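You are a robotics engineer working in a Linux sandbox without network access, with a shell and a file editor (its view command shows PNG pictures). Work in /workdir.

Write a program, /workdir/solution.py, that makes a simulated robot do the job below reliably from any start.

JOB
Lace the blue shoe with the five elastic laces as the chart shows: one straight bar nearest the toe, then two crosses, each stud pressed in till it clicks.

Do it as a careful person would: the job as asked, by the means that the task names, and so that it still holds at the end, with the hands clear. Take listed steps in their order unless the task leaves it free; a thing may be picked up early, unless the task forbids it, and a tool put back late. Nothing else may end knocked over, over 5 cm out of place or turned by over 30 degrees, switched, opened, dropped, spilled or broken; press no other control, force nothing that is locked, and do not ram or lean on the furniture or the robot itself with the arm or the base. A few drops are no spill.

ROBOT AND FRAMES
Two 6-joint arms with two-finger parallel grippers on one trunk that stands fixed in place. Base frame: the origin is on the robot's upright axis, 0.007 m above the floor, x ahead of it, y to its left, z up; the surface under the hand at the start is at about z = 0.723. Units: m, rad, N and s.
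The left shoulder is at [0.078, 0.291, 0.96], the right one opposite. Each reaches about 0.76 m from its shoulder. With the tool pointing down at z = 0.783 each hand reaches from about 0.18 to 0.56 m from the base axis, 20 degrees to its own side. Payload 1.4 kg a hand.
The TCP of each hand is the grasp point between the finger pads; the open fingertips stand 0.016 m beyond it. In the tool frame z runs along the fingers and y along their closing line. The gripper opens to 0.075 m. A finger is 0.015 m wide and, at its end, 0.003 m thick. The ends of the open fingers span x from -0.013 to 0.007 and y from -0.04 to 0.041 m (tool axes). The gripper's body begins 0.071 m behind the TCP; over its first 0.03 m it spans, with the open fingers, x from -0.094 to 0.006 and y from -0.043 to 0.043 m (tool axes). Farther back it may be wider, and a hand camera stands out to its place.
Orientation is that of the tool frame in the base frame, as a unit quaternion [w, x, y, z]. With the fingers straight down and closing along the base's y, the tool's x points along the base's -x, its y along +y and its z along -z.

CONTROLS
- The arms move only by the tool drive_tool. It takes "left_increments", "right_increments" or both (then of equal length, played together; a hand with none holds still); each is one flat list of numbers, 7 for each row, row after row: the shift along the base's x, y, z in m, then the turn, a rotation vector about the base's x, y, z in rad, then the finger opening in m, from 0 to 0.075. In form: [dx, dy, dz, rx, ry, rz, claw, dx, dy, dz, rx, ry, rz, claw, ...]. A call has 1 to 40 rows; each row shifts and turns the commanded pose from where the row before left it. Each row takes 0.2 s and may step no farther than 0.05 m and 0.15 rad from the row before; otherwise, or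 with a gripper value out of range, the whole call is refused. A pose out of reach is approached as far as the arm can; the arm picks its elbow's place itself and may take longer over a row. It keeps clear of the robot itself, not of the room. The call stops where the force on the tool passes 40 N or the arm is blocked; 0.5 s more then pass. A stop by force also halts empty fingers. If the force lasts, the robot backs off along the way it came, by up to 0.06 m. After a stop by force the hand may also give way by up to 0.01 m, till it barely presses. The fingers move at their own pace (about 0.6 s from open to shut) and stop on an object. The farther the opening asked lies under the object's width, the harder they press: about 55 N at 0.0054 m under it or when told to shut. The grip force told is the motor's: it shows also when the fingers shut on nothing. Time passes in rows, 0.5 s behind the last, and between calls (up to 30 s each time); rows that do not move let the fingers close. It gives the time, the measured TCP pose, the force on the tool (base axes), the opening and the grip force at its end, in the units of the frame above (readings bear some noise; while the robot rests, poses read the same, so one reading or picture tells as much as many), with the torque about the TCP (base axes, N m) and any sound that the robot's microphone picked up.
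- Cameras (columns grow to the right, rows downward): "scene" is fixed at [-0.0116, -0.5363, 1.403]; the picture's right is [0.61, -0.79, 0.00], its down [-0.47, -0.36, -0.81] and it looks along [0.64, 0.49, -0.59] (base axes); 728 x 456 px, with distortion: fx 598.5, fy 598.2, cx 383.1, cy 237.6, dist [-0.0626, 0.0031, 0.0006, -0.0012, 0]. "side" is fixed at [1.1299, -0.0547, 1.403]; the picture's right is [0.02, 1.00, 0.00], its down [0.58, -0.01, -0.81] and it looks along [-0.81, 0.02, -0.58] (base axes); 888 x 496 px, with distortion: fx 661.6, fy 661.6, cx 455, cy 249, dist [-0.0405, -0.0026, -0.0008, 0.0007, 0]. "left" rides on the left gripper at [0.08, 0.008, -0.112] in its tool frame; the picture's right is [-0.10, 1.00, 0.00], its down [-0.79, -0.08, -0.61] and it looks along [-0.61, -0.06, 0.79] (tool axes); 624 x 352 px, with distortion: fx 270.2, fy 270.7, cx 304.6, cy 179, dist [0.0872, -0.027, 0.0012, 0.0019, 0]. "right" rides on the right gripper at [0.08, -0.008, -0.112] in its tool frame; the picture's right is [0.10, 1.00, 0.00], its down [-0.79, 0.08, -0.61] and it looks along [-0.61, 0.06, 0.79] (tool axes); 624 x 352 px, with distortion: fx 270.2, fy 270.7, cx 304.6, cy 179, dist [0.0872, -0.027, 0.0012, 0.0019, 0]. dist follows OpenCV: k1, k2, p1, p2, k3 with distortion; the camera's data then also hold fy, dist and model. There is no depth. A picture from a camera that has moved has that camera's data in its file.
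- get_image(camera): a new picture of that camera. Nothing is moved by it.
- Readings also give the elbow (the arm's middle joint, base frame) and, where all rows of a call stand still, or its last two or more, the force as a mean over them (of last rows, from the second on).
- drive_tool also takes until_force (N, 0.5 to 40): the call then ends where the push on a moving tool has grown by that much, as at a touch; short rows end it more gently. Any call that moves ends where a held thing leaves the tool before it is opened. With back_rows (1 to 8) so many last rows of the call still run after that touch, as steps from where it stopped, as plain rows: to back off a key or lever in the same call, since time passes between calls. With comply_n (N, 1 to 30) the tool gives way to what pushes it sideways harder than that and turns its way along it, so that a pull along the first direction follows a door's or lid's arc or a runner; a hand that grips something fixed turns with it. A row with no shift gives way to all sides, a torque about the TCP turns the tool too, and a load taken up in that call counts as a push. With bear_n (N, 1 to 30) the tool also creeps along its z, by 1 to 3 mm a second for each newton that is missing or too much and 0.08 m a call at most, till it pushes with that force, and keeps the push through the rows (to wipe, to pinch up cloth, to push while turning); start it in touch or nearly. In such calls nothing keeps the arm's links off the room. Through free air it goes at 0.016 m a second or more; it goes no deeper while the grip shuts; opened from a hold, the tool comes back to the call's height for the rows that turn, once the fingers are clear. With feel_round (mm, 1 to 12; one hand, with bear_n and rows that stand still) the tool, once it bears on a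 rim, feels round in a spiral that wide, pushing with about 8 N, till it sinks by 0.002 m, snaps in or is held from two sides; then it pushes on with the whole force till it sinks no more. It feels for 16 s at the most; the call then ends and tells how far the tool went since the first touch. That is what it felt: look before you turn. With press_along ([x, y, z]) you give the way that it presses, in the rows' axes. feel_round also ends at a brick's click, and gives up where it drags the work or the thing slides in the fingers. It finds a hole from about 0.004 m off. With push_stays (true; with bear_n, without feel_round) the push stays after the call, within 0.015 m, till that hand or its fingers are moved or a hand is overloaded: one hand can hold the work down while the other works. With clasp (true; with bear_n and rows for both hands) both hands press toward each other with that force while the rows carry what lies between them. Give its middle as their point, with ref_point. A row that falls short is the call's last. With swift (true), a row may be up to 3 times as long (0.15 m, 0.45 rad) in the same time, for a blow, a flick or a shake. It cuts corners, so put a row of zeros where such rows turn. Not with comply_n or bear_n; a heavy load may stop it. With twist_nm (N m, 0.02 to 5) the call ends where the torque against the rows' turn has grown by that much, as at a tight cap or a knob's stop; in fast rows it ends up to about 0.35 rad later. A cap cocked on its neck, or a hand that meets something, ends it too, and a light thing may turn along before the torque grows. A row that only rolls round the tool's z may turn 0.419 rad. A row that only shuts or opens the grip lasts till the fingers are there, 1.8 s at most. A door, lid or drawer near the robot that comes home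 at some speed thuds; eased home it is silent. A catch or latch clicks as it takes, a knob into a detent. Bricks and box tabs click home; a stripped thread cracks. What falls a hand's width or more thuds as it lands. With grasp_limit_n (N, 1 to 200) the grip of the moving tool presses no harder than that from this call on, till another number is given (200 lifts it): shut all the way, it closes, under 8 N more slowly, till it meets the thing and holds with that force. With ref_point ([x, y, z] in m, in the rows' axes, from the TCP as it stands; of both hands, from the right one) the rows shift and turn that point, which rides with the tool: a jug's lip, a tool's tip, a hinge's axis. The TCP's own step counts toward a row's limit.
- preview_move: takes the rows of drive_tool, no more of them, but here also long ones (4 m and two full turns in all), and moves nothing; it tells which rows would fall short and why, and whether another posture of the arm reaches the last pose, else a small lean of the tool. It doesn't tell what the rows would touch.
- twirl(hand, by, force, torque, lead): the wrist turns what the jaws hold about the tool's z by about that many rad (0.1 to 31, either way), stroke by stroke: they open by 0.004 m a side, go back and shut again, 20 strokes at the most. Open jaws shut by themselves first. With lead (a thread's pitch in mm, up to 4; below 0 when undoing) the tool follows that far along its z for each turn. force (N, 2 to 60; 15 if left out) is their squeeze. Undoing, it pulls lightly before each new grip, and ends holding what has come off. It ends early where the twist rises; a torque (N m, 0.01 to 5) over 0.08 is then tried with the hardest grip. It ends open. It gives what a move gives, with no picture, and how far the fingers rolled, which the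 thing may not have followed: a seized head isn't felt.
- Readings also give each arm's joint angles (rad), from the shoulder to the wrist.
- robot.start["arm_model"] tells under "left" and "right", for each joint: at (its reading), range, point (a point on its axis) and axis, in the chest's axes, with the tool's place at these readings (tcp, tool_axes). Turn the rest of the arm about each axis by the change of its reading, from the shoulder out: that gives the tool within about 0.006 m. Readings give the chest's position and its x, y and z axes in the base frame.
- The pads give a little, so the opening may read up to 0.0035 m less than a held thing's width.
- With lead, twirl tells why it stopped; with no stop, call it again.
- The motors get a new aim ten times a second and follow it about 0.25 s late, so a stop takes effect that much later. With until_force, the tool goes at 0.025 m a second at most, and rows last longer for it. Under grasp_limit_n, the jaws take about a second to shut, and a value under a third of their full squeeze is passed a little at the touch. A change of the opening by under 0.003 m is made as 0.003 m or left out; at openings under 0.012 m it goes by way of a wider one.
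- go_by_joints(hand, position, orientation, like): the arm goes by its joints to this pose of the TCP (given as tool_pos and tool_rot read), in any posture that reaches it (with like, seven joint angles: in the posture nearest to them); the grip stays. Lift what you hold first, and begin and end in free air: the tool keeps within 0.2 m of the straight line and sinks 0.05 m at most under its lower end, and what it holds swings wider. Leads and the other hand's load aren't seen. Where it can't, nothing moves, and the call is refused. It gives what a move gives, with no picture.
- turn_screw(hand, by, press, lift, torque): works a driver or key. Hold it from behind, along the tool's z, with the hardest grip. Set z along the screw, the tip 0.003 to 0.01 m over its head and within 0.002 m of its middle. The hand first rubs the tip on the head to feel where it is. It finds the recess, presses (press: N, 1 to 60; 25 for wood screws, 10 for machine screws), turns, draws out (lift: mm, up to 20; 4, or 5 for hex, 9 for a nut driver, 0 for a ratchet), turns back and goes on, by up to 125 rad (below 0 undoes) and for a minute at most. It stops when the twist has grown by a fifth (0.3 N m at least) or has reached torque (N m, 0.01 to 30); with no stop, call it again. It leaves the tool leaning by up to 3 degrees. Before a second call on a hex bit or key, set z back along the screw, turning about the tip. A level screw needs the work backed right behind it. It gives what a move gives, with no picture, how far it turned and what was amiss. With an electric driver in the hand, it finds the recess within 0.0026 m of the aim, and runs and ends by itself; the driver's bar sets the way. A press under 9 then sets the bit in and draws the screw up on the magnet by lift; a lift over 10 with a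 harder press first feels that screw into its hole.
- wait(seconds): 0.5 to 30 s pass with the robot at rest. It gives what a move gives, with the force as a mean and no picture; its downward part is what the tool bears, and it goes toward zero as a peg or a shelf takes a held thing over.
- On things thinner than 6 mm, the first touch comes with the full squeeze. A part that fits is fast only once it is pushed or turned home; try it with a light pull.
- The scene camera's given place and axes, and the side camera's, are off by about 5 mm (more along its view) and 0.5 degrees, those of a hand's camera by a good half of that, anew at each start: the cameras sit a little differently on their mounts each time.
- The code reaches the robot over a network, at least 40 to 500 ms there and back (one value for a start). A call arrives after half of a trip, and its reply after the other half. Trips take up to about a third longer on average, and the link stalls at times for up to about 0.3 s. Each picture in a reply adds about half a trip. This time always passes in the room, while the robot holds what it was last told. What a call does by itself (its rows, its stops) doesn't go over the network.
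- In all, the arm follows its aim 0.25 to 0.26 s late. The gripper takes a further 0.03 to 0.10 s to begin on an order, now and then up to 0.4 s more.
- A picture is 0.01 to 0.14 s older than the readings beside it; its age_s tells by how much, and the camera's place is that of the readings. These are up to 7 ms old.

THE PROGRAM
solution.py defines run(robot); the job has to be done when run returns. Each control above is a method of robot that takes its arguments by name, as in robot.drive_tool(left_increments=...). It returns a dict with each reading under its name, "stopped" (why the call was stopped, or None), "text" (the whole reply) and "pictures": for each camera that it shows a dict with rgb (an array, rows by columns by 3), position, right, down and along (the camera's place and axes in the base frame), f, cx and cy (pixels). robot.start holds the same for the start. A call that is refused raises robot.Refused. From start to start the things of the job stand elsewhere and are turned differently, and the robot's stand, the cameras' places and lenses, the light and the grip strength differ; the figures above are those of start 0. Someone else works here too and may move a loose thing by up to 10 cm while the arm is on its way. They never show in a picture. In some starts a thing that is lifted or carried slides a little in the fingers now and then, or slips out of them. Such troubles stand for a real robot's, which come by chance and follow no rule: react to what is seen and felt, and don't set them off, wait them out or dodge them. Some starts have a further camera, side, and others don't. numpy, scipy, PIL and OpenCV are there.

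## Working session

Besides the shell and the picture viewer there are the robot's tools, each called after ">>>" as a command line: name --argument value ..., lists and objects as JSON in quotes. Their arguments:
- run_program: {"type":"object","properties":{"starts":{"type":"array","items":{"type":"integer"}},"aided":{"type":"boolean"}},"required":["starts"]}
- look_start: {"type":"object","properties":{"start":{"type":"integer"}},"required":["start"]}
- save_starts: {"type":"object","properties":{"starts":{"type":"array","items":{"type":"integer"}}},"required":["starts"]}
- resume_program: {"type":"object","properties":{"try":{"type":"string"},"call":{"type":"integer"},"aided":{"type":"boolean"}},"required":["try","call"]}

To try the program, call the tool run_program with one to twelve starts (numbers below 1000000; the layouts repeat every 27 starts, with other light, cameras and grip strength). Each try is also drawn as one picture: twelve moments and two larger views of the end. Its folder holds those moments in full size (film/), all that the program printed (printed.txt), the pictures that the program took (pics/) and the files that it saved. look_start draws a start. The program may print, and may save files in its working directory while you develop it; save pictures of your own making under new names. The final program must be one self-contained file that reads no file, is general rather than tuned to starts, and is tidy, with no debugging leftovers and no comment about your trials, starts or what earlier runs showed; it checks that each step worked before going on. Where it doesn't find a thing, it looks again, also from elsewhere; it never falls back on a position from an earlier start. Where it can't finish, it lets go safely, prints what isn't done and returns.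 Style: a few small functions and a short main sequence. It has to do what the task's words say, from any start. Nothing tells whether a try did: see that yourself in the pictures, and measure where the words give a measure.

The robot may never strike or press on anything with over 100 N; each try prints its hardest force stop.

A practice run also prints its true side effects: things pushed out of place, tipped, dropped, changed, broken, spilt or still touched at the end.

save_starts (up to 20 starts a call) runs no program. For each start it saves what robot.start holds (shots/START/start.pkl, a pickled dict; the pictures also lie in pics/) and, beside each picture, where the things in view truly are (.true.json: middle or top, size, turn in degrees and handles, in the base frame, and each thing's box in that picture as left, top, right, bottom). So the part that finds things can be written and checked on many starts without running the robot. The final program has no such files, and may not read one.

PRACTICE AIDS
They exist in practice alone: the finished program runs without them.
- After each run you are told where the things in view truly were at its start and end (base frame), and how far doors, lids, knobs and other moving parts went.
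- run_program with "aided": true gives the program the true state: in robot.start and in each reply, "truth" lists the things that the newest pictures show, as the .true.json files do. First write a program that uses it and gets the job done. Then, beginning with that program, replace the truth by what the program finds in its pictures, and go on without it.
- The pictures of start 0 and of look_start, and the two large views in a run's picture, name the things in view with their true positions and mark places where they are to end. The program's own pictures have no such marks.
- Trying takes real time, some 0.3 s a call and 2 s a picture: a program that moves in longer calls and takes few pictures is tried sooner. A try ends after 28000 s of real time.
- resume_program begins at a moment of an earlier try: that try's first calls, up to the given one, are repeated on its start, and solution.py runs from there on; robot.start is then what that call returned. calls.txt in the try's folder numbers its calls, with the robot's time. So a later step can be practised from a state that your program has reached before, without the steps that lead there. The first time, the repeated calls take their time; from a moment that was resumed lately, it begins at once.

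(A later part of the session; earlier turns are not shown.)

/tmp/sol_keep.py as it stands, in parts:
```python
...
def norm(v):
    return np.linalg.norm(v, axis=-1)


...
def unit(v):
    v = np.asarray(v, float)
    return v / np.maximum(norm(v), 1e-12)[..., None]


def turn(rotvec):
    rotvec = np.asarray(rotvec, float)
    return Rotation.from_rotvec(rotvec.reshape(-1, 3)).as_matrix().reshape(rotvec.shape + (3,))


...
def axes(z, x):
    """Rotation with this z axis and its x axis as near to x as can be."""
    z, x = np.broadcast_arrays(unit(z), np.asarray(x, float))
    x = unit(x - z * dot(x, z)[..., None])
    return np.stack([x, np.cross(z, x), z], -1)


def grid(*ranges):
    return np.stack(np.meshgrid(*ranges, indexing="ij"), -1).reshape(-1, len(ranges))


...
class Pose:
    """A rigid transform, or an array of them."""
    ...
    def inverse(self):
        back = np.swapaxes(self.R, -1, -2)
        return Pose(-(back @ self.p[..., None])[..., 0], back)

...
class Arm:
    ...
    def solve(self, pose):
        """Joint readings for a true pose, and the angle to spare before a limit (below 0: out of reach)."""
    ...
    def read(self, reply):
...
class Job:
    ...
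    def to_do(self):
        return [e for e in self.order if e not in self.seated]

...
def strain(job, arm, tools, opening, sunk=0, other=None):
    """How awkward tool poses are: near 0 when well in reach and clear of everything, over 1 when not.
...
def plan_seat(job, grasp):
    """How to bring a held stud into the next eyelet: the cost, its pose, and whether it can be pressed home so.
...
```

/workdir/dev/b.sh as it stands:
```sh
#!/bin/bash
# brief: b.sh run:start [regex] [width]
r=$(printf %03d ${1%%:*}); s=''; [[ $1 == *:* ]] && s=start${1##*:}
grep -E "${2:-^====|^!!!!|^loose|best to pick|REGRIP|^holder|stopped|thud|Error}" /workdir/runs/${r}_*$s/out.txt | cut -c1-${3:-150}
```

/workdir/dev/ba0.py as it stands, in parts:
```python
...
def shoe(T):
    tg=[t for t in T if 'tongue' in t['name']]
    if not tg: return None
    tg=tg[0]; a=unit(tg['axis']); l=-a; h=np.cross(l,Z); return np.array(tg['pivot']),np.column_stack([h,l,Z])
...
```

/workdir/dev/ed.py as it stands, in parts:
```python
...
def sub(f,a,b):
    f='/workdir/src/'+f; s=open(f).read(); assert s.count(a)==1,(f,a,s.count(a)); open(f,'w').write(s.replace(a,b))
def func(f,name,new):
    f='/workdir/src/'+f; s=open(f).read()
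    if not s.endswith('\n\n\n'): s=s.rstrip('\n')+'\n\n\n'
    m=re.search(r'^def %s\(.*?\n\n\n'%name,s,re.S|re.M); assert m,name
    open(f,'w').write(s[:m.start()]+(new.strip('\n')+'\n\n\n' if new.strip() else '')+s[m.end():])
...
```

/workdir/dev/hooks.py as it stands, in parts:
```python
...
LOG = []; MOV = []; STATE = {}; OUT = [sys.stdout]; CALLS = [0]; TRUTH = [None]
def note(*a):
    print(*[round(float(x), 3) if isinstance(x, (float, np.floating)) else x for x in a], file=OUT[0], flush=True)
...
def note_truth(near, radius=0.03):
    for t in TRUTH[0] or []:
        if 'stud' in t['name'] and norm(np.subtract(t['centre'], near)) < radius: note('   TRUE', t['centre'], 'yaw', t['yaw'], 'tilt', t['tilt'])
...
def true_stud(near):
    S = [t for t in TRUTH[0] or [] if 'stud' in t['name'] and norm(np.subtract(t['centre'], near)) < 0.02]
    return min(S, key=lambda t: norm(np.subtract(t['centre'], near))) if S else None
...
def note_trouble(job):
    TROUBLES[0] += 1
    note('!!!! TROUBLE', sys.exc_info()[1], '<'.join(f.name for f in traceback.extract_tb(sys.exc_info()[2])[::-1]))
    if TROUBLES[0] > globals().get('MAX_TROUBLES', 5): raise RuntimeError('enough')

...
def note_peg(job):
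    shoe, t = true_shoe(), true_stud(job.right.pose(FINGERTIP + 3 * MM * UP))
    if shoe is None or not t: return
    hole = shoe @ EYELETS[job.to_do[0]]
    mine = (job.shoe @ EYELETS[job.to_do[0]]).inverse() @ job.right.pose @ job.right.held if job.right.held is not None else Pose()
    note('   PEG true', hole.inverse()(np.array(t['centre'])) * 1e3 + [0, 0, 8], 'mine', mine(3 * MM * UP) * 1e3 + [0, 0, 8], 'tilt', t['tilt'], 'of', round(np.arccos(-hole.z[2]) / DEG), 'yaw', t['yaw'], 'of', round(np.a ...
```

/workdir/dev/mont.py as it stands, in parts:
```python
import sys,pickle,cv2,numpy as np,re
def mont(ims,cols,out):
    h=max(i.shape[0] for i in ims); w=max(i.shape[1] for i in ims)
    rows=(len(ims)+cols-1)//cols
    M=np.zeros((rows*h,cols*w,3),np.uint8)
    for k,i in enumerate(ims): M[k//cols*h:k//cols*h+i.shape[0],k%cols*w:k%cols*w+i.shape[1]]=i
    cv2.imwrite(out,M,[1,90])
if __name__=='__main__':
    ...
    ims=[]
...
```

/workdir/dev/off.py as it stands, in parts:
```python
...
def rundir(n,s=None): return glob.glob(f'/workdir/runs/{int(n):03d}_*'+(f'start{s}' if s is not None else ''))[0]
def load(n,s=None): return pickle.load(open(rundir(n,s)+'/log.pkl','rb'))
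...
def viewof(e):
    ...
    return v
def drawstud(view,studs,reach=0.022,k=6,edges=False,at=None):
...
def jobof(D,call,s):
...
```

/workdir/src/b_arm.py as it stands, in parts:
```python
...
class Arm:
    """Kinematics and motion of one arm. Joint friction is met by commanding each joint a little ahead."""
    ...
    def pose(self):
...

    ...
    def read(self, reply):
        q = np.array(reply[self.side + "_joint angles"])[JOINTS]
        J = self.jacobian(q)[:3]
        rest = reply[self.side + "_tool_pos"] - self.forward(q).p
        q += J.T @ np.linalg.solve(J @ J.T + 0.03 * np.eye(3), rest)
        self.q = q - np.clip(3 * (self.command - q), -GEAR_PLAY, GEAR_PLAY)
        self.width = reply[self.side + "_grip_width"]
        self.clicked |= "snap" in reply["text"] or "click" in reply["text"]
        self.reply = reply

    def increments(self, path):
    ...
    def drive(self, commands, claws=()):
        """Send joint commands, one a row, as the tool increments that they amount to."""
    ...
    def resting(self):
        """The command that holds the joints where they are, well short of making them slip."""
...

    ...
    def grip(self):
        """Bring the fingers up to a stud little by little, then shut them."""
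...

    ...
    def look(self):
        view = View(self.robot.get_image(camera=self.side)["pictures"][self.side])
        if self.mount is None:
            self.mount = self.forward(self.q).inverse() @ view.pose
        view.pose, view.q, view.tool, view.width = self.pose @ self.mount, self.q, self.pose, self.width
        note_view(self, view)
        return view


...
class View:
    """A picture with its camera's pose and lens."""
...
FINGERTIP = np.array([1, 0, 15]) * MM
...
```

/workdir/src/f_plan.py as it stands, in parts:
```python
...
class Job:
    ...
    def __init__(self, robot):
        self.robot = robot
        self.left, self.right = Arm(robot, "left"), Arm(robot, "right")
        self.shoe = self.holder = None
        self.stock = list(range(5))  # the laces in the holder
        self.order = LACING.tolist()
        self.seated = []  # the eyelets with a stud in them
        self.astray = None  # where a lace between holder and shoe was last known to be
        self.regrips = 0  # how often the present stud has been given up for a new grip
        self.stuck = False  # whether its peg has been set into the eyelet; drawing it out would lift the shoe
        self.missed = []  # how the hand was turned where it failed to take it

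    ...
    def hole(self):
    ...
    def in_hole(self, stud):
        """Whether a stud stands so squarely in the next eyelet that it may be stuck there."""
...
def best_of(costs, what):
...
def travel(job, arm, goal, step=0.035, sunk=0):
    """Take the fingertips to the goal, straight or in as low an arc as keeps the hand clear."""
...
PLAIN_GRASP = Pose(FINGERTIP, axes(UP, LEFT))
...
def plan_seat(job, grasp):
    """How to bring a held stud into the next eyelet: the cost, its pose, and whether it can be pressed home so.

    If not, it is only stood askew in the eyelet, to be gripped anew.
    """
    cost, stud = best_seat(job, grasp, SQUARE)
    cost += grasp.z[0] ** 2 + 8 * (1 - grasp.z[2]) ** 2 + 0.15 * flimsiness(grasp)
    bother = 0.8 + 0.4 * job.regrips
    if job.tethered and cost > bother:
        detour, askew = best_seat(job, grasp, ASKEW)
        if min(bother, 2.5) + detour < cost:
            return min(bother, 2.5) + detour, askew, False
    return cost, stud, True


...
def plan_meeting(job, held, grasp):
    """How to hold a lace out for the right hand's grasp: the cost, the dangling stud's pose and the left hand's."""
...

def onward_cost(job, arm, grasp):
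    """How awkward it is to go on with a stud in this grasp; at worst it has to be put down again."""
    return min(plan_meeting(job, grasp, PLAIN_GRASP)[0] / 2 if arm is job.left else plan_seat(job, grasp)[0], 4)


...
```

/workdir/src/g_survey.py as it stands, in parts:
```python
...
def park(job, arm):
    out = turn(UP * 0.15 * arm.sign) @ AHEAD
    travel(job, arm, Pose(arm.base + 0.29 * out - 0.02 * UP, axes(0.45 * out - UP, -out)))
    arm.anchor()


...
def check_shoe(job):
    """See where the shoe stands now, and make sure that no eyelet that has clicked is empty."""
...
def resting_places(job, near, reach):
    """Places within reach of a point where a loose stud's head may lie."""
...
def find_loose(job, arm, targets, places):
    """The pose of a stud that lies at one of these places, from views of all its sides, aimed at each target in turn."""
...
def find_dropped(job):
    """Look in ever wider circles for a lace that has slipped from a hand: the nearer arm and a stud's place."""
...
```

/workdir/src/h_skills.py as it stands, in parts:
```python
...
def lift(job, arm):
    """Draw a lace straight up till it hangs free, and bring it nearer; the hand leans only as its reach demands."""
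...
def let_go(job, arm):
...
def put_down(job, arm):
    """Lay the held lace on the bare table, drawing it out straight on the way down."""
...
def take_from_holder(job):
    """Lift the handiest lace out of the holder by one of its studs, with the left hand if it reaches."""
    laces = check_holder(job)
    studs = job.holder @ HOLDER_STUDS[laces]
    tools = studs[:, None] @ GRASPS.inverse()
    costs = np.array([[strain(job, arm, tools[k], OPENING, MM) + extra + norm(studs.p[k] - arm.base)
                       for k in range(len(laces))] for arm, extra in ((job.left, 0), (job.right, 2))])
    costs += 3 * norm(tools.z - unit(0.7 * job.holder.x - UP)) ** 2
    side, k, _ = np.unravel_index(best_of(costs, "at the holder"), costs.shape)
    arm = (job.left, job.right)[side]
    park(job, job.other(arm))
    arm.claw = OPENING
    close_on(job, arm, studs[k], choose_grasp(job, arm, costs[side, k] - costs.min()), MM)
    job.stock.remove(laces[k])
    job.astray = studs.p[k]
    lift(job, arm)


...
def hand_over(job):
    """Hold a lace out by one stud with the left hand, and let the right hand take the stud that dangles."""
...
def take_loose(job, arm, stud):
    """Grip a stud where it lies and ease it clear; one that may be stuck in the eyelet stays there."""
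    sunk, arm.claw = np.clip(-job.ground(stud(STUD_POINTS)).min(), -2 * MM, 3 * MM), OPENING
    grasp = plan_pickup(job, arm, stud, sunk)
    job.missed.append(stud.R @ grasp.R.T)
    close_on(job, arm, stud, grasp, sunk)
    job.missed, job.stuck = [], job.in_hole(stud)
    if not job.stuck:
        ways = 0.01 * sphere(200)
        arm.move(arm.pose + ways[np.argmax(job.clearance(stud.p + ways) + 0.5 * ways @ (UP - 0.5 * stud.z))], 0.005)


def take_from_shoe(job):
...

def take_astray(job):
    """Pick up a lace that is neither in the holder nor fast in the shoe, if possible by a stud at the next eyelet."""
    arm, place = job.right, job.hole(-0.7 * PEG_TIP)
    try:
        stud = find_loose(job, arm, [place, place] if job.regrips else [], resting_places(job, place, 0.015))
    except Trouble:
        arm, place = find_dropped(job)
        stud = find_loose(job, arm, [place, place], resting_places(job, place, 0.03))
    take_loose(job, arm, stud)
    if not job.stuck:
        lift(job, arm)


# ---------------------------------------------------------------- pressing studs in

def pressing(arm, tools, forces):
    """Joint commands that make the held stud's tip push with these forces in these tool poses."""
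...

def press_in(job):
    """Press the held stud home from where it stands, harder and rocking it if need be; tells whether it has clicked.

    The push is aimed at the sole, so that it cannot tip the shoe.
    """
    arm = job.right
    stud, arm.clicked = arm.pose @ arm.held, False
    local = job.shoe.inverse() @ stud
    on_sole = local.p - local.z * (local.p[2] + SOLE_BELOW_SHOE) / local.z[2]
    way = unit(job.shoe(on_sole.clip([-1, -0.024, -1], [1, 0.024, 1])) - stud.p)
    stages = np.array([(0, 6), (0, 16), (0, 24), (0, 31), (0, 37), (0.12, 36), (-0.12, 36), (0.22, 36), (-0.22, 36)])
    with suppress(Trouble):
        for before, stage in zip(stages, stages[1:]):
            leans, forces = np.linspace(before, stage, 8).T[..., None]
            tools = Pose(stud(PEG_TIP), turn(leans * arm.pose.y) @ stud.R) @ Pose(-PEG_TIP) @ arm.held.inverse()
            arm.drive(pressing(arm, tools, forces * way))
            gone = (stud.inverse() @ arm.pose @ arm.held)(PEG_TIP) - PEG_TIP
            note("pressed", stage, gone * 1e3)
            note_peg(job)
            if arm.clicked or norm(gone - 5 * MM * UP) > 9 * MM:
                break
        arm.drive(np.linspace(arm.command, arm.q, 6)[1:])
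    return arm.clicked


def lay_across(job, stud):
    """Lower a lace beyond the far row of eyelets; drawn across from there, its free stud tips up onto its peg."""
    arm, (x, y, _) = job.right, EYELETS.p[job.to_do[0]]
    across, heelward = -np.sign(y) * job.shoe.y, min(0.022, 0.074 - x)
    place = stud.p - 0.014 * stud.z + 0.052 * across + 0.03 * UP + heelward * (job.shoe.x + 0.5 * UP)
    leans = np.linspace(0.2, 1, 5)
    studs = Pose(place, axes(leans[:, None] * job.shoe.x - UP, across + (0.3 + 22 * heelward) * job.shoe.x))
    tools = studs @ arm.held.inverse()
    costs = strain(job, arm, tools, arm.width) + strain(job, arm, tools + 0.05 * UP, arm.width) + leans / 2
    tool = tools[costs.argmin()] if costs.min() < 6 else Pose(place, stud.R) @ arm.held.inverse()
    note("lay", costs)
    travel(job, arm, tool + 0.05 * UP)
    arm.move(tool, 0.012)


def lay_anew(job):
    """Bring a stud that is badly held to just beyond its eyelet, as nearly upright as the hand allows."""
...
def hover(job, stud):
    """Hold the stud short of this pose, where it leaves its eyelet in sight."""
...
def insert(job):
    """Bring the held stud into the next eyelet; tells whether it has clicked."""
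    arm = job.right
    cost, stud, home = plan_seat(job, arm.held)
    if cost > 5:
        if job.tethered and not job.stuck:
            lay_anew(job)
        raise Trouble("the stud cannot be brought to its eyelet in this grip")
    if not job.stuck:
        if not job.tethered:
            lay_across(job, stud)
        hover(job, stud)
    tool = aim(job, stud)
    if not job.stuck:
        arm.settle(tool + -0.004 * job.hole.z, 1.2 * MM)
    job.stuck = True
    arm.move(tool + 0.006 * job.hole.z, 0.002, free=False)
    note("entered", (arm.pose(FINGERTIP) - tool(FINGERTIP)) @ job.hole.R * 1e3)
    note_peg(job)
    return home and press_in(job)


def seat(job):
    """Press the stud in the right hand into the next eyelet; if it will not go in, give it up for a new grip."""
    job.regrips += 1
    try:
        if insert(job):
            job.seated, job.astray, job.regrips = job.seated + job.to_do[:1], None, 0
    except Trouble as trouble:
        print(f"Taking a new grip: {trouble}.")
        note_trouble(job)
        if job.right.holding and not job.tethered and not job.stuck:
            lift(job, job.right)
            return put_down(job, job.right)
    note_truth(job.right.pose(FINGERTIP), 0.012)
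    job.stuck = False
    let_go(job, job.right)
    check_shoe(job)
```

```bash
cd /workdir && dev/b.sh 43:46 "STATE|grasp|TROUBLE|^lay|^loose|meeting|reach|REFUSED|^dangling" 330 | awk '/STATE 434/,/STATE 556/' | cut -c1-300 | head -50
```

```text
==== STATE 434 seated [5, 0, 7, 1, 6, 2]
loose [ 25.6  384.84 -60.12] [ 0.06 -0.   -1.  ] [ 1.   -0.05  0.06] 0.837
grasp [ 1.19  0.   15.44] [0.71 0.   0.71] [-0.71  0.    0.71] reach 0.088 0.0 [-0. -0. -1.]
==== STATE 487 seated [5, 0, 7, 1, 6, 2]
meeting 1.625 [0.15 0.98 0.1 ]
dangling [ 5.72  4.9  -5.31  5.27  2.01 -6.37] [0.03 0.99 0.15] [0.16 0.98 0.07]
dangling [ 5.19  2.77 -6.48]
grasp [ 1.  -2.  14.7] [-0.  -0.1  1. ] [0.  1.  0.1] reach 0.144 -0.0 [-0.  0. -1.]
!!!! TROUBLE the right arm was stopped drive<follow<move<settle<close_on<hand_over<advance<lace
==== STATE 508 seated [5, 0, 7, 1, 6, 2]
meeting 0.674 [0.15 0.98 0.1 ]
!!!! TROUBLE the right arm was stopped drive<follow<travel<find_dangling<hand_over<advance<lace
==== STATE 519 seated [5, 0, 7, 1, 6, 2]
meeting 0.676 [0.15 0.98 0.1 ]
dangling [ 4.48  3.11 -7.85  4.99  3.21 -8.74] [0.03 0.99 0.11] [0.17 0.98 0.11]
dangling [ 3.76  1.67 -8.95]
grasp [ 1.  -2.  14.7] [-0.  -0.1  1. ] [0.  1.  0.1] reach 0.138 0.0 [ 0. -0. -1.]
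!!!! TROUBLE the right arm was stopped drive<follow<travel<close_on<hand_over<advance<lace
==== STATE 534 seated [5, 0, 7, 1, 6, 2]
meeting 0.674 [0.15 0.98 0.1 ]
dangling [3.31 2.34 0.87 3.83 1.83 0.7 ] [0.11 0.98 0.16] [0.19 0.97 0.14]
dangling [3.33 1.7  0.55]
grasp [ 1.  -2.  14.7] [-0.  -0.1  1. ] [0.  1.  0.1] reach 0.146 0.0 [-0.34 -0.   -0.94]
==== STATE 556 seated [5, 0, 7, 1, 6, 2]
```

```bash
cd /workdir && grep -B4 "TROUBLE the right arm was stopped" runs/043_start46/out.txt | cut -c1-260 | head -24; awk '/STATE 434/,/STATE 487/' runs/043_start46/out.txt | grep -v "^settle\|best" | cut -c1-140 | tail -22
```

```text
settle [-1.54 20.04  6.55] [  0.54 -25.07 -15.41   1.09   1.32  -3.19]
  [499] r t=1339.2 lag [  8  73  36 -15 -17  14] F [3.8, 2.2, 5.3] w 0.025 0.0  ['the right forearm leant on something, up to 14 N']
settle [-0.75 20.85  5.76] [ -0.16 -28.85  -8.03  -4.33  -2.83   4.48]
  [500] r t=1342.0 lag [  9  77  36  18  23 -17] F [-0.3, 0.5, 1.2] w 0.025 0.0 stopped in row 8 (right hand): the arm was blocked (forearm on something outside); the commanded pose is now the measured one ['the right forearm leant on something, up to 14 N', '
!!!! TROUBLE the right arm was stopped drive<follow<move<settle<close_on<hand_over<advance<lace
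--
   ERR true-believed [-0.98  1.59 -0.02] tilt 13 vs 11
   best to look 0.727
   best for the right hand to get there 0.055
  [511] r t=1370.0 lag [ 13  66 -40  21 -22  22] F [1.2, 1.4, -0.5] w 0.025 0.1 stopped in row 31 (right hand): the arm was blocked (forearm on something outside); the commanded pose is now the measured one ['the right forearm leant on something, up to 13 N', 
!!!! TROUBLE the right arm was stopped drive<follow<travel<find_dangling<hand_over<advance<lace
--
   best to take hold of the stud 0.099
grasp [ 1.  -2.  14.7] [-0.  -0.1  1. ] [0.  1.  0.1] reach 0.138 0.0 [ 0. -0. -1.]
   best for the right hand to get there 0.039
  [526] r t=1404.4 lag [-17  86 -77  33 -36 -47] F [5.4, 4.6, -3.1] w 0.025 0.0 stopped in row 5 (right hand): the arm was blocked; the commanded pose is now the measured one ['the right forearm leant on something, up to 12 N', 'stops so far: 3', 'stopped in r
!!!! TROUBLE the right arm was stopped drive<follow<travel<close_on<hand_over<advance<lace
refind [0.09 0.18 0.01] 1.043
find_stud [([0.1, -0.0, -1.0], 0.84), ([-0.0, 0.0, 1.0], 0.8), ([0.0, 0.0, 1.0], 0.79), ([1.0, -0.3, 0.1], 0.52), ([0.2, -1.0, 0.1], 0.51)]
loose [ 25.6  384.84 -60.12] [ 0.06 -0.   -1.  ] [ 1.   -0.05  0.06] 0.837
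   ERR true-believed [-4.07  3.92 -2.39] tilt 0 vs 3
grasp [ 1.19  0.   15.44] [0.71 0.   0.71] [-0.71  0.    0.71] reach 0.088 0.0 [-0. -0. -1.]
  [473] l t=1278.0 lag [ 14 -37  19 -25  22  16] F [7.2, -2.7, -4.0] w 0.02 0.0  
  [474] l t=1280.4 lag [-11  24 -11 -18 -12 -15] F [-5.9, 3.8, 2.7] w 0.02 0.2  
refind [ 0.5  -0.49 -0.07] 0.771
  [476] l t=1282.9 lag [-11  26 -14  13  18  14] F [-6.4, 3.5, 3.1] w 0.02 0.1  
refind [-0.25  0.   -0.  ] 0.727
  [478] l t=1285.1 lag [ -6  27 -15  17 -12 -15] F [-7.0, 3.9, 2.5] w 0.02 0.0  
  [479] l t=1286.9 lag [-5 25 -9 11 25 19] F [-6.9, 4.0, 2.6] w 0.02 0.0  
  [480] l t=1288.6 lag [ -6 -38  25 -23  18  16] F [6.0, -4.0, -3.6] w 0.02 0.1  
  [481] l t=1290.4 lag [ -5 -20  27 -21 -13 -13] F [4.1, -3.3, -1.2] w 0.02 0.1  
  [482] l t=1292.6 lag [ -6 -19  12 -10  -9 -10] F [3.7, -2.6, 0.3] w 0.01 53.2  
held [ 1.2  0.  14.5] [ 0.71 -0.    0.71] 0.181 moved -0.8
   ERR true-believed [ 0.28 -4.16 -4.13] tilt 1 vs 4
  [484] l t=1295.2 lag [-11 -40 -19  21 -14 -15] F [-1.1, -0.4, -3.5] w 0.01 52.9  
  [485] l t=1298.1 lag [ -6 -41 -13  15  -9 -10] F [-0.2, -0.1, -4.5] w 0.01 53.2  
  [486] l t=1300.7 lag [-11 -42 -13  10  -7  -6] F [-0.1, -0.4, -4.7] w 0.01 53.4  
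  [487] l t=1303.5 lag [ 13 -33  14  21  20  17] F [6.9, -3.8, -0.4] w 0.01 52.8  
==== STATE 487 seated [5, 0, 7, 1, 6, 2]
```

```bash
cd /workdir && cat dev/ed.py && cat > /tmp/t.py <<'E'
exec(open('/workdir/dev/off.py').read())
D=load(43,46); job=jobof(D,377,46); arm=job.right
print(arm.low,arm.high)
cost,stud,home=plan_seat(job,arm.held)
x,y,_=EYELETS.p[job.to_do[0]]
across, heelward = -np.sign(y) * job.shoe.y, min(0.022, 0.074 - x)
place = stud.p - 0.014 * stud.z + 0.052 * across + 0.03 * UP + heelward * (job.shoe.x + 0.5 * UP)
print(job.shoe.p, job.shoe.x, place, arm.solve(stud@arm.held.inverse()))
leans = np.linspace(0.2, 1, 5)
for sp in (0.6,0.3,0,-0.3):
  for side in (0,0.3,0.6):
    studs = Pose(place, axes(leans[:, None] * job.shoe.x - UP+side*across, across + sp * job.shoe.x))
    tools = studs @ arm.held.inverse()
    print(sp,side,strain(job, arm, tools, arm.width), strain(job, arm, tools + 0.05 * UP, arm.width), arm.solve(tools)[1], arm.solve(tools+0.05*UP)[1])
E
python /tmp/t.py
```

```text
import re
def sub(f,a,b):
    f='/workdir/src/'+f; s=open(f).read(); assert s.count(a)==1,(f,a,s.count(a)); open(f,'w').write(s.replace(a,b))
def func(f,name,new):
    f='/workdir/src/'+f; s=open(f).read()
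    if not s.endswith('\n\n\n'): s=s.rstrip('\n')+'\n\n\n'
    m=re.search(r'^def %s\(.*?\n\n\n'%name,s,re.S|re.M); assert m,name
    open(f,'w').write(s[:m.start()]+(new.strip('\n')+'\n\n\n' if new.strip() else '')+s[m.end():])
def meth(f,name,new):
    f='/workdir/src/'+f; s=open(f).read()
    m=re.search(r'^    def %s\(.*?\n\n(?=    def |    @|\n)'%name,s,re.S|re.M); assert m,name
    open(f,'w').write(s[:m.start()]+(new.strip('\n')+'\n\n' if new.strip() else '')+s[m.end():])
[-2.58 -1.54  0.03 -1.54  0.03 -2.06] [3.02 2.06 3.05 1.54 3.11 2.06]
[ 0.43 -0.37  0.81] [ 0.97 -0.26  0.  ] [ 0.5  -0.41  0.89] (array([ 0.23,  0.85,  1.45,  0.99,  2.41, -1.72]), np.float64(0.32285447393177624))
0.6 0 [inf inf inf inf inf] [inf inf inf inf inf] [-0.49 -0.51 -0.55 -0.59 -0.63] [-0.49 -0.51 -0.55 -0.59 -0.63]
0.6 0.3 [inf inf inf inf inf] [inf inf inf inf inf] [-0.59 -0.6  -0.62 -0.65 -0.68] [-0.59 -0.6  -0.62 -0.65 -0.68]
0.6 0.6 [inf inf inf inf inf] [inf inf inf inf inf] [-0.66 -0.66 -0.67 -0.69 -0.71] [-0.66 -0.66 -0.67 -0.69 -0.71]
0.3 0 [inf inf inf inf inf] [inf inf inf inf inf] [-0.76 -0.78 -0.8  -0.82 -0.84] [-0.76 -0.78 -0.8  -0.82 -0.84]
0.3 0.3 [inf inf inf inf inf] [inf inf inf inf inf] [-0.89 -0.9  -0.91 -0.92 -0.92] [-0.89 -0.9  -0.91 -0.92 -0.93]
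0.3 0.6 [inf inf inf inf inf] [inf inf inf inf inf] [-0.99 -1.   -1.   -1.   -1.  ] [-0.99 -1.   -1.   -1.   -1.  ]
0 0 [inf inf inf inf inf] [inf inf inf inf inf] [-1.08 -1.08 -1.08 -1.09 -1.09] [-1.08 -1.08 -1.08 -1.09 -1.09]
0 0.3 [inf inf inf inf inf] [inf inf inf inf inf] [-0.94 -0.94 -0.95 -0.97 -0.99] [-0.94 -0.94 -0.95 -0.97 -0.99]
0 0.6 [inf inf inf inf inf] [inf inf inf inf inf] [-0.8  -0.8  -0.82 -0.85 -0.89] [-0.8  -0.8  -0.82 -0.85 -0.89]
-0.3 0 [inf inf inf inf inf] [inf inf inf inf inf] [-0.76 -0.78 -0.8  -0.83 -0.86] [-0.76 -0.78 -0.8  -0.83 -0.86]
-0.3 0.3 [inf inf inf inf inf] [inf inf inf inf inf] [-0.61 -0.64 -0.67 -0.72 -0.76] [-0.61 -0.64 -0.67 -0.72 -0.76]
-0.3 0.6 [inf inf inf inf inf] [inf inf inf inf inf] [-0.45 -0.47 -0.53 -0.59 -0.65] [-0.45 -0.48 -0.53 -0.59 -0.65]
```

```bash
cd /workdir && cat > /tmp/e.py <<'E'
exec(open('/workdir/dev/ed.py').read())
sub('g_survey.py','out = turn(UP * 0.15 * arm.sign) @ AHEAD','out = turn(UP * (0.15 if arm is job.right else 0.35)) @ AHEAD')
sub('b_arm.py','''        self.clicked |= "snap" in reply["text"] or "click" in reply["text"]
        self.reply = reply
''','''        self.listen(reply)
        note_reply(self, reply)

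    def listen(self, reply):
        self.clicked |= "snap" in reply["text"] or "click" in reply["text"]
        return reply
''')
sub('b_arm.py','View(self.robot.get_image(camera=self.side)["pictures"][self.side])','View(self.listen(self.robot.get_image(camera=self.side))["pictures"][self.side])')
sub('f_plan.py','''        self.regrips = 0  #''','''        self.laid = False  # whether that lace has been laid across the shoe
        self.regrips = 0  #''')
sub('f_plan.py','if job.tethered and cost > bother:','if job.laid and cost > bother:')
func('f_plan.py','onward_cost','''
def plan_lay(job, grasp):
    """Where to lower a lace that hangs from this grasp, beyond the far row of eyelets: the cost and the tool's pose."""
    x, y, _ = EYELETS.p[job.to_do[0]]
    across, heelward = -np.sign(y) * job.shoe.y, min(0.022, 0.074 - x)
    place = job.hole(-0.019 * UP) + 0.052 * across + 0.03 * UP + heelward * (job.shoe.x + 0.5 * UP)
    leans, spins = grid(np.linspace(0.2, 1, 5), np.linspace(-1.2, 1.2, 7)).T[..., None]
    cords = turn(UP * spins) @ (across + (0.3 + 22 * heelward) * job.shoe.x)
    tools = Pose(place, axes(leans * job.shoe.x - UP, cords)) @ grasp.inverse()
    costs = sum(strain(job, job.right, tools + high * UP, 10 * MM) for high in (0, 0.05))
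    costs += np.ravel(leans / 2 + abs(spins))
    return costs.min(), tools[costs.argmin()]


def onward_cost(job, arm, grasp):
    """How awkward it is to go on with a stud in this grasp; at worst it has to be put down again."""
    if arm is job.left:
        return min(plan_meeting(job, grasp, PLAIN_GRASP)[0] / 2, 4)
    return min(plan_seat(job, grasp)[0] + (0 if job.laid else plan_lay(job, grasp)[0] / 2), 4)
''')
func('h_skills.py','lay_across','''
def lay_across(job):
    """Lower a lace beyond the far row of eyelets; drawn across from there, its free stud tips up onto its peg."""
    cost, tool = plan_lay(job, job.right.held)
    best_of([cost], "to lay the lace on the shoe")
    travel(job, job.right, tool + 0.05 * UP)
    job.laid = True
    job.right.move(tool, 0.012)
''')
sub('h_skills.py','''        if job.tethered and not job.stuck:
            lay_anew(job)''','''        if job.laid and not job.stuck:
            lay_anew(job)''')
sub('h_skills.py','''    if not job.stuck:
        if not job.tethered:
            lay_across(job, stud)
        hover(job, stud)
''','''    if not job.laid:
        lay_across(job)
    if not job.stuck:
        hover(job, stud)
''')
sub('h_skills.py','''    job.stuck = True
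    arm.move(tool + 0.006''','''    job.stuck = True
    arm.move(tool + 0.006''')
sub('h_skills.py','''    return home and press_in(job)
''','''    if home:
        press_in(job)
''')
sub('h_skills.py','"""Bring the held stud into the next eyelet; tells whether it has clicked."""','"""Bring the held stud into the next eyelet, and press it home if the grip allows."""')
func('h_skills.py','seat','''
def seat(job):
    """Press the stud in the right hand into the next eyelet; if it will not go in, give it up for a new grip."""
    arm, job.regrips = job.right, job.regrips + 1
    try:
        insert(job)
    except Trouble as trouble:
        print(f"Taking a new grip: {trouble}.")
        note_trouble(job)
        if arm.holding and not job.laid:
            return put_down(job, arm)
    if arm.clicked and job.stuck:
        job.seated, job.astray, job.regrips = job.seated + job.to_do[:1], None, 0
    note_truth(arm.pose(FINGERTIP), 0.012)
    job.stuck = arm.clicked = False
    let_go(job, arm)
    check_shoe(job)
''')
func('h_skills.py','press_in','''
def press_in(job):
    """Press the held stud home from where it stands, harder and rocking it till it clicks or begins to topple.

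    The push is aimed at the sole, so that it cannot tip the shoe.
    """
    arm = job.right
    stud = arm.pose @ arm.held
    local = job.shoe.inverse() @ stud
    on_sole = local.p - local.z * (local.p[2] + SOLE_BELOW_SHOE) / local.z[2]
    way = unit(job.shoe(on_sole.clip([-1, -0.024, -1], [1, 0.024, 1])) - stud.p)
    stages = np.array([(0, 6), (0, 16), (0, 24), (0, 31), (0, 37), (0.12, 36), (-0.12, 36), (0.22, 36), (-0.22, 36)])
    with suppress(Trouble):
        for before, stage in zip(stages, stages[1:]):
            leans, forces = np.linspace(before, stage, 8).T[..., None]
            tools = Pose(stud(PEG_TIP), turn(leans * arm.pose.y) @ stud.R) @ Pose(-PEG_TIP) @ arm.held.inverse()
            arm.drive(pressing(arm, tools, forces * way))
            gone = (stud.inverse() @ arm.pose @ arm.held)(PEG_TIP) - PEG_TIP
            note("pressed", stage, gone * 1e3)
            note_peg(job)
            if arm.clicked or norm(gone[:2]) > (2 + 0.1 * stage[1]) * MM or gone[2] > 12 * MM:
                break
        arm.drive(np.linspace(arm.command, arm.q, 6)[1:])
''')
func('h_skills.py','take_astray','''
def take_astray(job):
    """Pick up a lace that is neither in the holder nor fast in the shoe, if possible by a stud at the next eyelet."""
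    arm, place = job.right, job.hole(-0.7 * PEG_TIP)
    try:
        stud = find_loose(job, arm, [place, place] if job.laid else [], resting_places(job, place, 0.015))
    except Trouble:
        (arm, place), job.laid = find_dropped(job), False
        stud = find_loose(job, arm, [place, place], resting_places(job, place, 0.03))
    job.laid |= job.in_hole(stud)
    take_loose(job, arm, stud)
    if not job.laid:
        lift(job, arm)
''')
sub('h_skills.py','''    job.astray = studs.p[k]
''','''    job.astray, job.laid = studs.p[k], False
''')
E
python /tmp/e.py; cat >> dev/hooks.py <<'E'
def note_reply(arm, reply): arm.reply = reply
E
cat dev/st.py; cat > /tmp/x.py <<'E'

def spy(job, tag):
    v = job.left.look(); LOG[-1]['tag'] = 'spy'
    job.right.look(); LOG[-1]['tag'] = 'spyr'
    t = true_stud(job.right.pose(FINGERTIP))
    if t: note('SPY', tag, job.right.pose.inverse()(np.array(t['centre'])) * 1e3 - [0, 0, 3], t['tilt'], t['yaw'])
def lace(job):
    job.laid = False
    move, right = Arm.move, job.right
    def m(self, *a, **k):
        move(self, *a, **k)
        if self is right: spy(job, 'move')
    Arm.move = m
    def g(self):
        for c in (0.0185, 0.015, 0.012, 0):
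            self.claw = c; self.drive([self.resting()] * 2); spy(job, c)
    Arm.grip = g
    hand_over(job)
    raise RuntimeError('done')
E
python dev/st.py 43:46 353 > /tmp/st.py; dev/mk.sh /tmp/st.py /tmp/x.py; python dev/lint.py
```

```text
# usage: st.py run[:start] call  -> prints python defining SAVED
import sys,pickle,glob,base64
a=sys.argv[1].split(':'); d=glob.glob(f'/workdir/runs/{int(a[0]):03d}_*'+(f'start{a[1]}' if len(a)>1 else ''))[0]
st=pickle.load(open(d+'/log.pkl','rb'))['state'][int(sys.argv[2])]
print("import base64,pickle\nSAVED=pickle.loads(base64.b64decode(%r))"%base64.b64encode(pickle.dumps(st)))
unused globals ['contextlib', 'time']
```

>>> resume_program --try "043_start46" --call 353 --aided true

```text
start 46: the program ran to its end; ended at 961 s after 38 calls; force stops 0; side effects: elastic b is still touched; picture: runs/045_start46/film.png
truly, at the start (base frame, m): orange elastic lace middle [0.587, 0.096, 0.748]; lace stud middle [0.557, 0.106, 0.748], turned -108.0 degrees; lace stud middle [0.617, 0.087, 0.748], turned 72.0 degrees; orange elastic lace middle [0.574, 0.056, 0.748]; lace stud middle [0.545, 0.066, 0.748], turned -108.0 degrees; lace stud middle [0.604, 0.047, 0.748], turned 72.0 degrees; orange elastic lace middle [0.562, 0.016, 0.748]; lace stud middle [0.532, 0.026, 0.748], turned -108.0 degrees; lace stud middle [0.591, 0.007, 0.748], turned 72.0 degrees; orange elastic lace middle [0.549, -0.024, 0.748]; lace stud middle [0.519, -0.014, 0.748], turned -108.0 degrees; lace stud middle [0.578, -0.033, 0.748], turned 72.0 degrees; orange elastic lace middle [0.536, -0.064, 0.748]; lace stud middle [0.507, -0.054, 0.748], turned -108.0 degrees; lace stud middle [0.566, -0.073, 0.748], turned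 72.0 degrees; blue shoe tongue middle [0.487, -0.384, 0.832], turned to -6.5 degrees (shut -43.0, open 0.0)
truly, at the end (base frame, m): orange elastic lace middle [0.445, -0.373, 0.824]; lace stud middle [0.437, -0.393, 0.826], turned -20.0 degrees; lace stud middle [0.45, -0.35, 0.826], turned 165.0 degrees; orange elastic lace middle [0.461, -0.38, 0.836]; lace stud middle [0.441, -0.4, 0.837], turned -25.0 degrees; lace stud middle [0.48, -0.358, 0.842], turned 139.0 degrees; orange elastic lace middle [0.456, -0.382, 0.834]; lace stud middle [0.447, -0.409, 0.828], turned -150.0 degrees; lace stud middle [0.465, -0.354, 0.834], turned -174.0 degrees; orange elastic lace middle [0.475, 0.253, 0.9]; lace stud middle [0.476, 0.255, 0.873], turned -152.0 degrees; lace stud middle [0.477, 0.245, 0.907], turned -34.0 degrees; orange elastic lace middle [0.536, -0.064, 0.748]; lace stud middle [0.507, -0.055, 0.748], turned -108.0 degrees; lace stud middle [0.566, -0.073, 0.748], turned 72.0 degrees; lace holder middle [0.561, 0.016, 0.738], turned -107.0 degrees
truly, parts that move: blue shoe tongue turns from -43 (shut) to 0 (open) degrees: -6.5 at the start, -6.6 to -6.5 on the way, -6.5 at the end
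olution.py", line 1590, in run
    lace(job)
    ~~~~^^^^^
  File "solution.py", line 1617, in lace
    raise RuntimeError('done')
RuntimeError: done
```

```bash
cd /workdir && dev/b.sh 45 "SPY|^settle|^grasp|^held|refind|meeting" 160; cat > /tmp/t.py <<'E'
exec(open('/workdir/dev/off.py').read())
D=load(45); L=D['log']; ims=[]
for i,e in enumerate(L):
    if e['tag']=='spy':
        v=viewof(e); t=min([t for t in e['truth'] if 'stud' in t['name'] and t['centre'][1]>0.2],key=lambda t:t['centre'][2])
        ims.append(drawstud(v,[],0.03,at=np.array([0.475,0.245,0.90])))
mont(ims[-8:],4,'v/a.jpg')
E
python /tmp/t.py
```

```text
meeting 2.828 [0.57 0.82 0.08]
held [ 4.21  0.   18.67] [ 0.57 -0.    0.82] 0.422 moved 3.4
grasp [ 1.63  1.93 14.76] [-0.06  0.1   0.99] [-0.27 -0.96  0.08] reach 0.255 -0.068 [-0.87 -0.   -0.5 ]
SPY move [14.79  2.8  21.31] 95 -33.0
settle [-1.63 -2.41  0.5 ] [ 2.3  -4.5   0.66 -1.44  4.04  1.6 ]
refind [-0.25 -0.    0.  ] 0.881
SPY move [ 6.72  1.21 17.43] 95 -33.0
settle [-0.7  -1.53  0.57] [ 0.38 -1.23 -1.53 -1.4   0.07 -0.94]
refind [ 0.75  0.   -0.  ] 0.867
SPY move [ 1.82  0.36 14.92] 95 -33.0
settle [-0.21 -1.42  0.59] [-0.28  0.74 -3.13 -2.76 -0.03 -2.44]
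SPY move [ 2.   -1.08 15.26] 95 -33.0
settle [-0.41 -0.08  0.26] [ 0.36 -0.6  -0.67  0.86 -0.38  4.69]
SPY 0.018 [ 1.91 -1.03 15.34] 95 -33.0
SPY 0.015 [ 2.71 -1.25 15.92] 95 -33.0
SPY 0.012 [ 2.32 -0.97 16.73] 100 -33.0
SPY 0 [ 2.21 -0.94 16.73] 102 -34.0
held [ 2.21  0.   14.61] [-0.06  0.    1.  ] 0.217 moved 0.2
```

View /workdir/v/a.jpg

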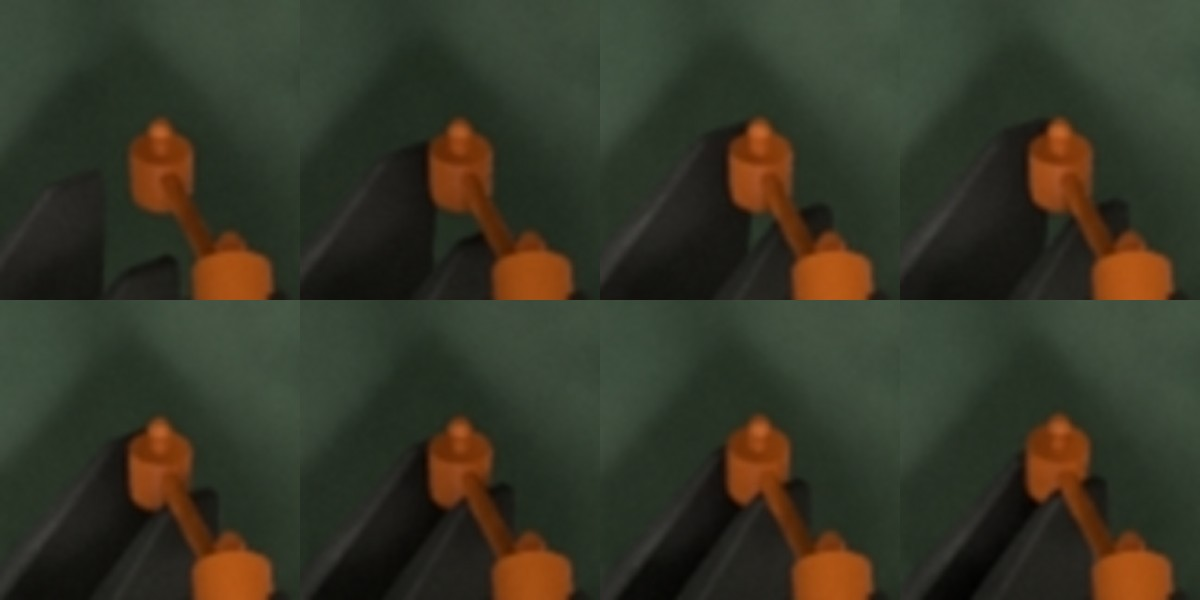

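```bash
cd /workdir && head -8 runs/045_start46/out.txt | cut -c1-200;  grep -A8 "STATE 353" runs/043_start46/out.txt | cut -c1-200; grep -B9 "STATE 353" runs/043_start46/out.txt | cut -c1-200; cat > /tmp/t.py <<'E'
import glob,re,numpy as np
for f in sorted(glob.glob('runs/0[34]*_*/out.txt')):
    if int(f[5:8])<37: continue
    L=open(f).read().split('\n'); last=None
    for i,l in enumerate(L):
        if l.startswith('grasp'): last='grasp'
        if l.startswith('===='): st=l.split()[2]
        if l.startswith('held') and 'moved' in l:
            m=float(l.split('moved')[1])
            if last!='grasp' and abs(m)>0.9: print(f[5:16],st,l,L[i+1][:50],'| before',prev[:50])
            last='held'; prev=L[i+1]
E
python /tmp/t.py
```

```text
   best to take hold of the stud 0.131
meeting 2.828 [0.57 0.82 0.08]
   best for the left hand to get there 0.043
  [1] l t=910.7 lag [-14 -24 -23  20 -21 -19] F [0.5, -2.5, -3.0] w 0.01 52.8  
held [ 4.21  0.   18.67] [ 0.57 -0.    0.82] 0.422 moved 3.4
   ERR true-believed [ 1.04  2.62 -2.77] tilt 34 vs 34
   best to look 0.944
   best for the right hand to get there 0.128
==== STATE 353 seated [5, 0, 7, 1, 6, 2]
   best to take hold of the stud 0.063
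meeting 1.471 [0.15 0.98 0.1 ]
   best for the left hand to get there 0.017
  [354] l t=910.3 lag [-15  25 -27  20 -25 -21] F [-7.2, -2.9, -2.8] w 0.01 53.0  
held [ 1.66  0.   17.08] [ 0.57 -0.    0.82] 0.399 moved 0.4
   ERR true-believed [-0.78  1.58 -1.75] tilt 9 vs 9
   best to look 0.729
   best for the right hand to get there 0.056
settle [2.74 0.15 1.01] [ 0.71  2.5   3.61 -0.7   0.3   1.82]
  [348] l t=892.8 lag [ -7 -32 -21  -8   9 -16] F [-1.2, 0.7, -3.5] w 0.02 0.0  
settle [ 0.14 -0.73  0.15] [ 1.33  0.76 -0.5  -1.01  0.1  -0.11]
  [349] l t=894.8 lag [ -5 -18 -11  -7  11  -8] F [0.0, -2.0, -0.2] w 0.01 53.6  
held [ 1.33  0.   16.87] [ 0.57 -0.    0.82] 0.293 moved -1.0
   ERR true-believed [ 2.16 -3.17 -5.16] tilt 0 vs 0
  [351] l t=898.0 lag [ -6 -42 -14  11   9  -8] F [-0.7, -0.4, -4.3] w 0.01 53.6  
  [352] l t=900.6 lag [-12 -36 -24  18   9 -17] F [-1.5, -0.8, -4.4] w 0.01 52.8  
  [353] l t=903.5 lag [ 11 -33   8  12  17  14] F [4.6, -2.3, -2.1] w 0.01 52.9  
==== STATE 353 seated [5, 0, 7, 1, 6, 2]
037_start40 66 held [ 1.55  0.   17.47] [ 0.64 -0.    0.77] 0.5 moved 1.4    ERR true-believed [-2.38 -0.12 -3.49] tilt 7 vs | before    ERR true-believed [-1.6  -1.15 -5.2 ] tilt 0 vs
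037_start40 533 held [ 2.09  0.   17.35] [-0.  0.  1.] -0.096 moved -1.0    ERR true-believed [-6.74  0.43 -0.76] tilt 83 v | before    ERR true-believed [-4.03  1.88  1.76] tilt 49 v
041_start33 303 held [ 2.28  0.   17.35] [ 0.57 -0.    0.82] 0.337 moved 1.2    ERR true-believed [1.78 1.41 1.75] tilt 9 vs 10 | before    ERR true-believed [1.52 1.45 2.97] tilt 0 vs 0
042_start33 200 held [ 4.26  0.   15.89] [-0.34 -0.    0.94] 0.298 moved -3.2    ERR true-believed [-0.33  0.26  1.03] tilt 29 v | before    ERR true-believed [-2.07 -0.2  -0.31] tilt 47 v
042_start33 500 held [ 1.76  0.   16.98] [ 0.64 -0.    0.77] 0.403 moved 1.4    ERR true-believed [2.08 1.81 2.14] tilt 8 vs 10 | before    ERR true-believed [ 3.79 -0.01  3.04] tilt 0 vs
042_start33 557 held [ 4.53 -0.   17.61] [0.82 0.   0.58] 0.504 moved 1.0    ERR true-believed [-0.36  0.48 -0.26] tilt 30 v | before    ERR true-believed [0.2  1.32 0.48] tilt 49 vs 4
042_start34 565 held [ 6.87  0.   17.24] [0.87 0.   0.5 ] 0.497 moved 1.0    ERR true-believed [1.18 0.73 1.23] tilt 34 vs 3 | before    ERR true-believed [-0.68  1.75  2.02] tilt 63 v
042_start37 256 held [ 1.19  0.   16.85] [ 0.57 -0.    0.82] 0.4 moved 2.0    ERR true-believed [0.09 1.71 0.4 ] tilt 9 vs 10 | before    ERR true-believed [ 1.2  -0.95  1.12] tilt 0 vs
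042_start40 253 held [ 2.61  0.   16.07] [0.58 0.   0.81] 0.477 moved 1.4    ERR true-believed [ 0.27  1.43 -6.93] tilt 33 v | before    ERR true-believed [ 1.95 -1.26 -9.64] tilt 1 vs
042_start40 369 held [ 0.09  0.   16.31] [0.57 0.   0.82] 0.421 moved 1.6    ERR true-believed [-2.59  2.38 -4.13] tilt 10 v | before    ERR true-believed [ 1.03 -0.94 -6.93] tilt 0 vs
043_start33 439 held [ 2.45  0.   17.21] [0.65 0.   0.76] 0.418 moved 1.4    ERR true-believed [1.7  1.97 1.84] tilt 9 vs 9 | before    ERR true-believed [3.49 1.52 2.62] tilt 1 vs 0
043_start33 624 held [ 6.08  0.   14.7 ] [-0.33  0.    0.94] 0.283 moved -1.0    ERR true-believed [0.04 0.23 0.93] tilt 35 vs 3 | before    ERR true-believed [0.14 0.97 0.23] tilt 89 vs 9
043_start33 654 held [ 4.78  0.   17.23] [ 0.09 -0.    1.  ] 0.323 moved -1.4    ERR true-believed [-2.21  0.63  1.46] tilt 45 v | before    ERR true-believed [-3.4   0.63  0.72] tilt 45 v
043_start41 64 held [ 2.96  0.   18.07] [0.57 0.   0.82] 0.518 moved 1.0    ERR true-believed [-1.09  2.58  0.41] tilt 9 vs | before    ERR true-believed [-0.13  1.41  1.33] tilt 0 vs
043_start41 232 held [ 2.1   0.   16.71] [ 0.57 -0.    0.82] 0.515 moved 1.0    ERR true-believed [-1.27  2.27 -0.23] tilt 8 vs | before    ERR true-believed [0.32 0.55 1.37] tilt 0 vs 0
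045_start46 594 held [ 4.21  0.   18.67] [ 0.57 -0.    0.82] 0.422 moved 3.4    ERR true-believed [ 1.04  2.62 -2.77] tilt 34 v | before    ERR true-believed [-0.42 -0.61  2.78] tilt 63 v
```

```bash
cd /workdir && cat > /tmp/t.py <<'E'
exec(open('/workdir/dev/off.py').read())
ims=[]
for (r,s),calls in (((43,46),(350,355)),((45,46),(2,))):
  for e in load(r,s)['log']:
    if e['call'] in calls:
        v=viewof(e); p,R,sp,sR=e['draw'][0]
        ims.append(drawstud(v.at(Pose(p,R)),[Pose(sp,sR)],0.025,at=FINGERTIP))
mont(ims,4,'v/a.jpg')
E
python /tmp/t.py
```

```text
(no output)
```

View /workdir/v/a.jpg

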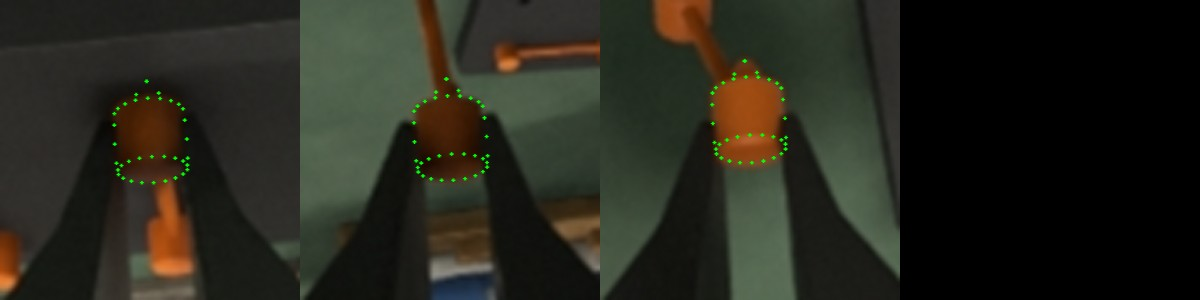

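```bash
cd /workdir && cat > /tmp/t.py <<'E'
exec(open('/workdir/dev/off.py').read())
R=[]
for r,s in [(42,s) for s in (33,34,35,37,38,40)]+[(43,s) for s in (33,39,41,43,44,45,46)]:
    try: D=load(r,s)
    except Exception: print('bad',r,s); continue
    txt=open(rundir(r,s)+'/out.txt').read().split('==== STATE ')
    for a,b in zip(txt[1:],txt[2:]):
        if 'aim' not in b or 'stuck' in b or 'PEG' not in b or '\ngrasp' not in a: continue
        call=int(b.split()[0]); job=jobof(D,call,s)
        mv=float(re.findall(r'moved (\S+)',a)[-1])+float(re.findall(r'moved (\S+)',b)[0])
        m=re.search(r'PEG true \[(.*?)\] mine \[(.*?)\]',b); err=np.array(m[1].split(),float)-np.array(m[2].split(),float)
        e=[e for e in D['log'] if e['call']>call and e['tag'].startswith('aim')][0]
        sh=np.array(re.search(r'aim \d \[.*?\] \[(.*?)\]',b)[1].split(),float)
        w=(job.hole.R@err+sh)@e['tool'][1]
        R.append(('meeting' in a,mv,w@np.cross(LEFT,SIGHT),w[1],w@SIGHT,s))
R=np.array(R)
for h in (1,0):
    X=R[R[:,0]==h]; print(h,len(X),'mean',X[:,1:5].mean(0),'std',X[:,1:5].std(0),'fit',np.polyfit(X[:,1],X[:,4],1),np.corrcoef(X[:,1],X[:,4])[0,1])
X=R[R[:,0]==1]
for s in np.unique(X[:,5]): print(s,X[X[:,5]==s][:,[1,4]].round(1).tolist())
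E
python /tmp/t.py
```

```text
bad 42 33Traceback (most recent call last):
  File "/tmp/t.py", line 10, in <module>
    mv=float(re.findall(r'moved (\S+)',a)[-1])+float(re.findall(r'moved (\S+)',b)[0])
       ~~~~~^^^^^^^^^^^^^^^^^^^^^^^^^^^^^^^^^^
ValueError: could not convert string to float: "{'hand':"
```

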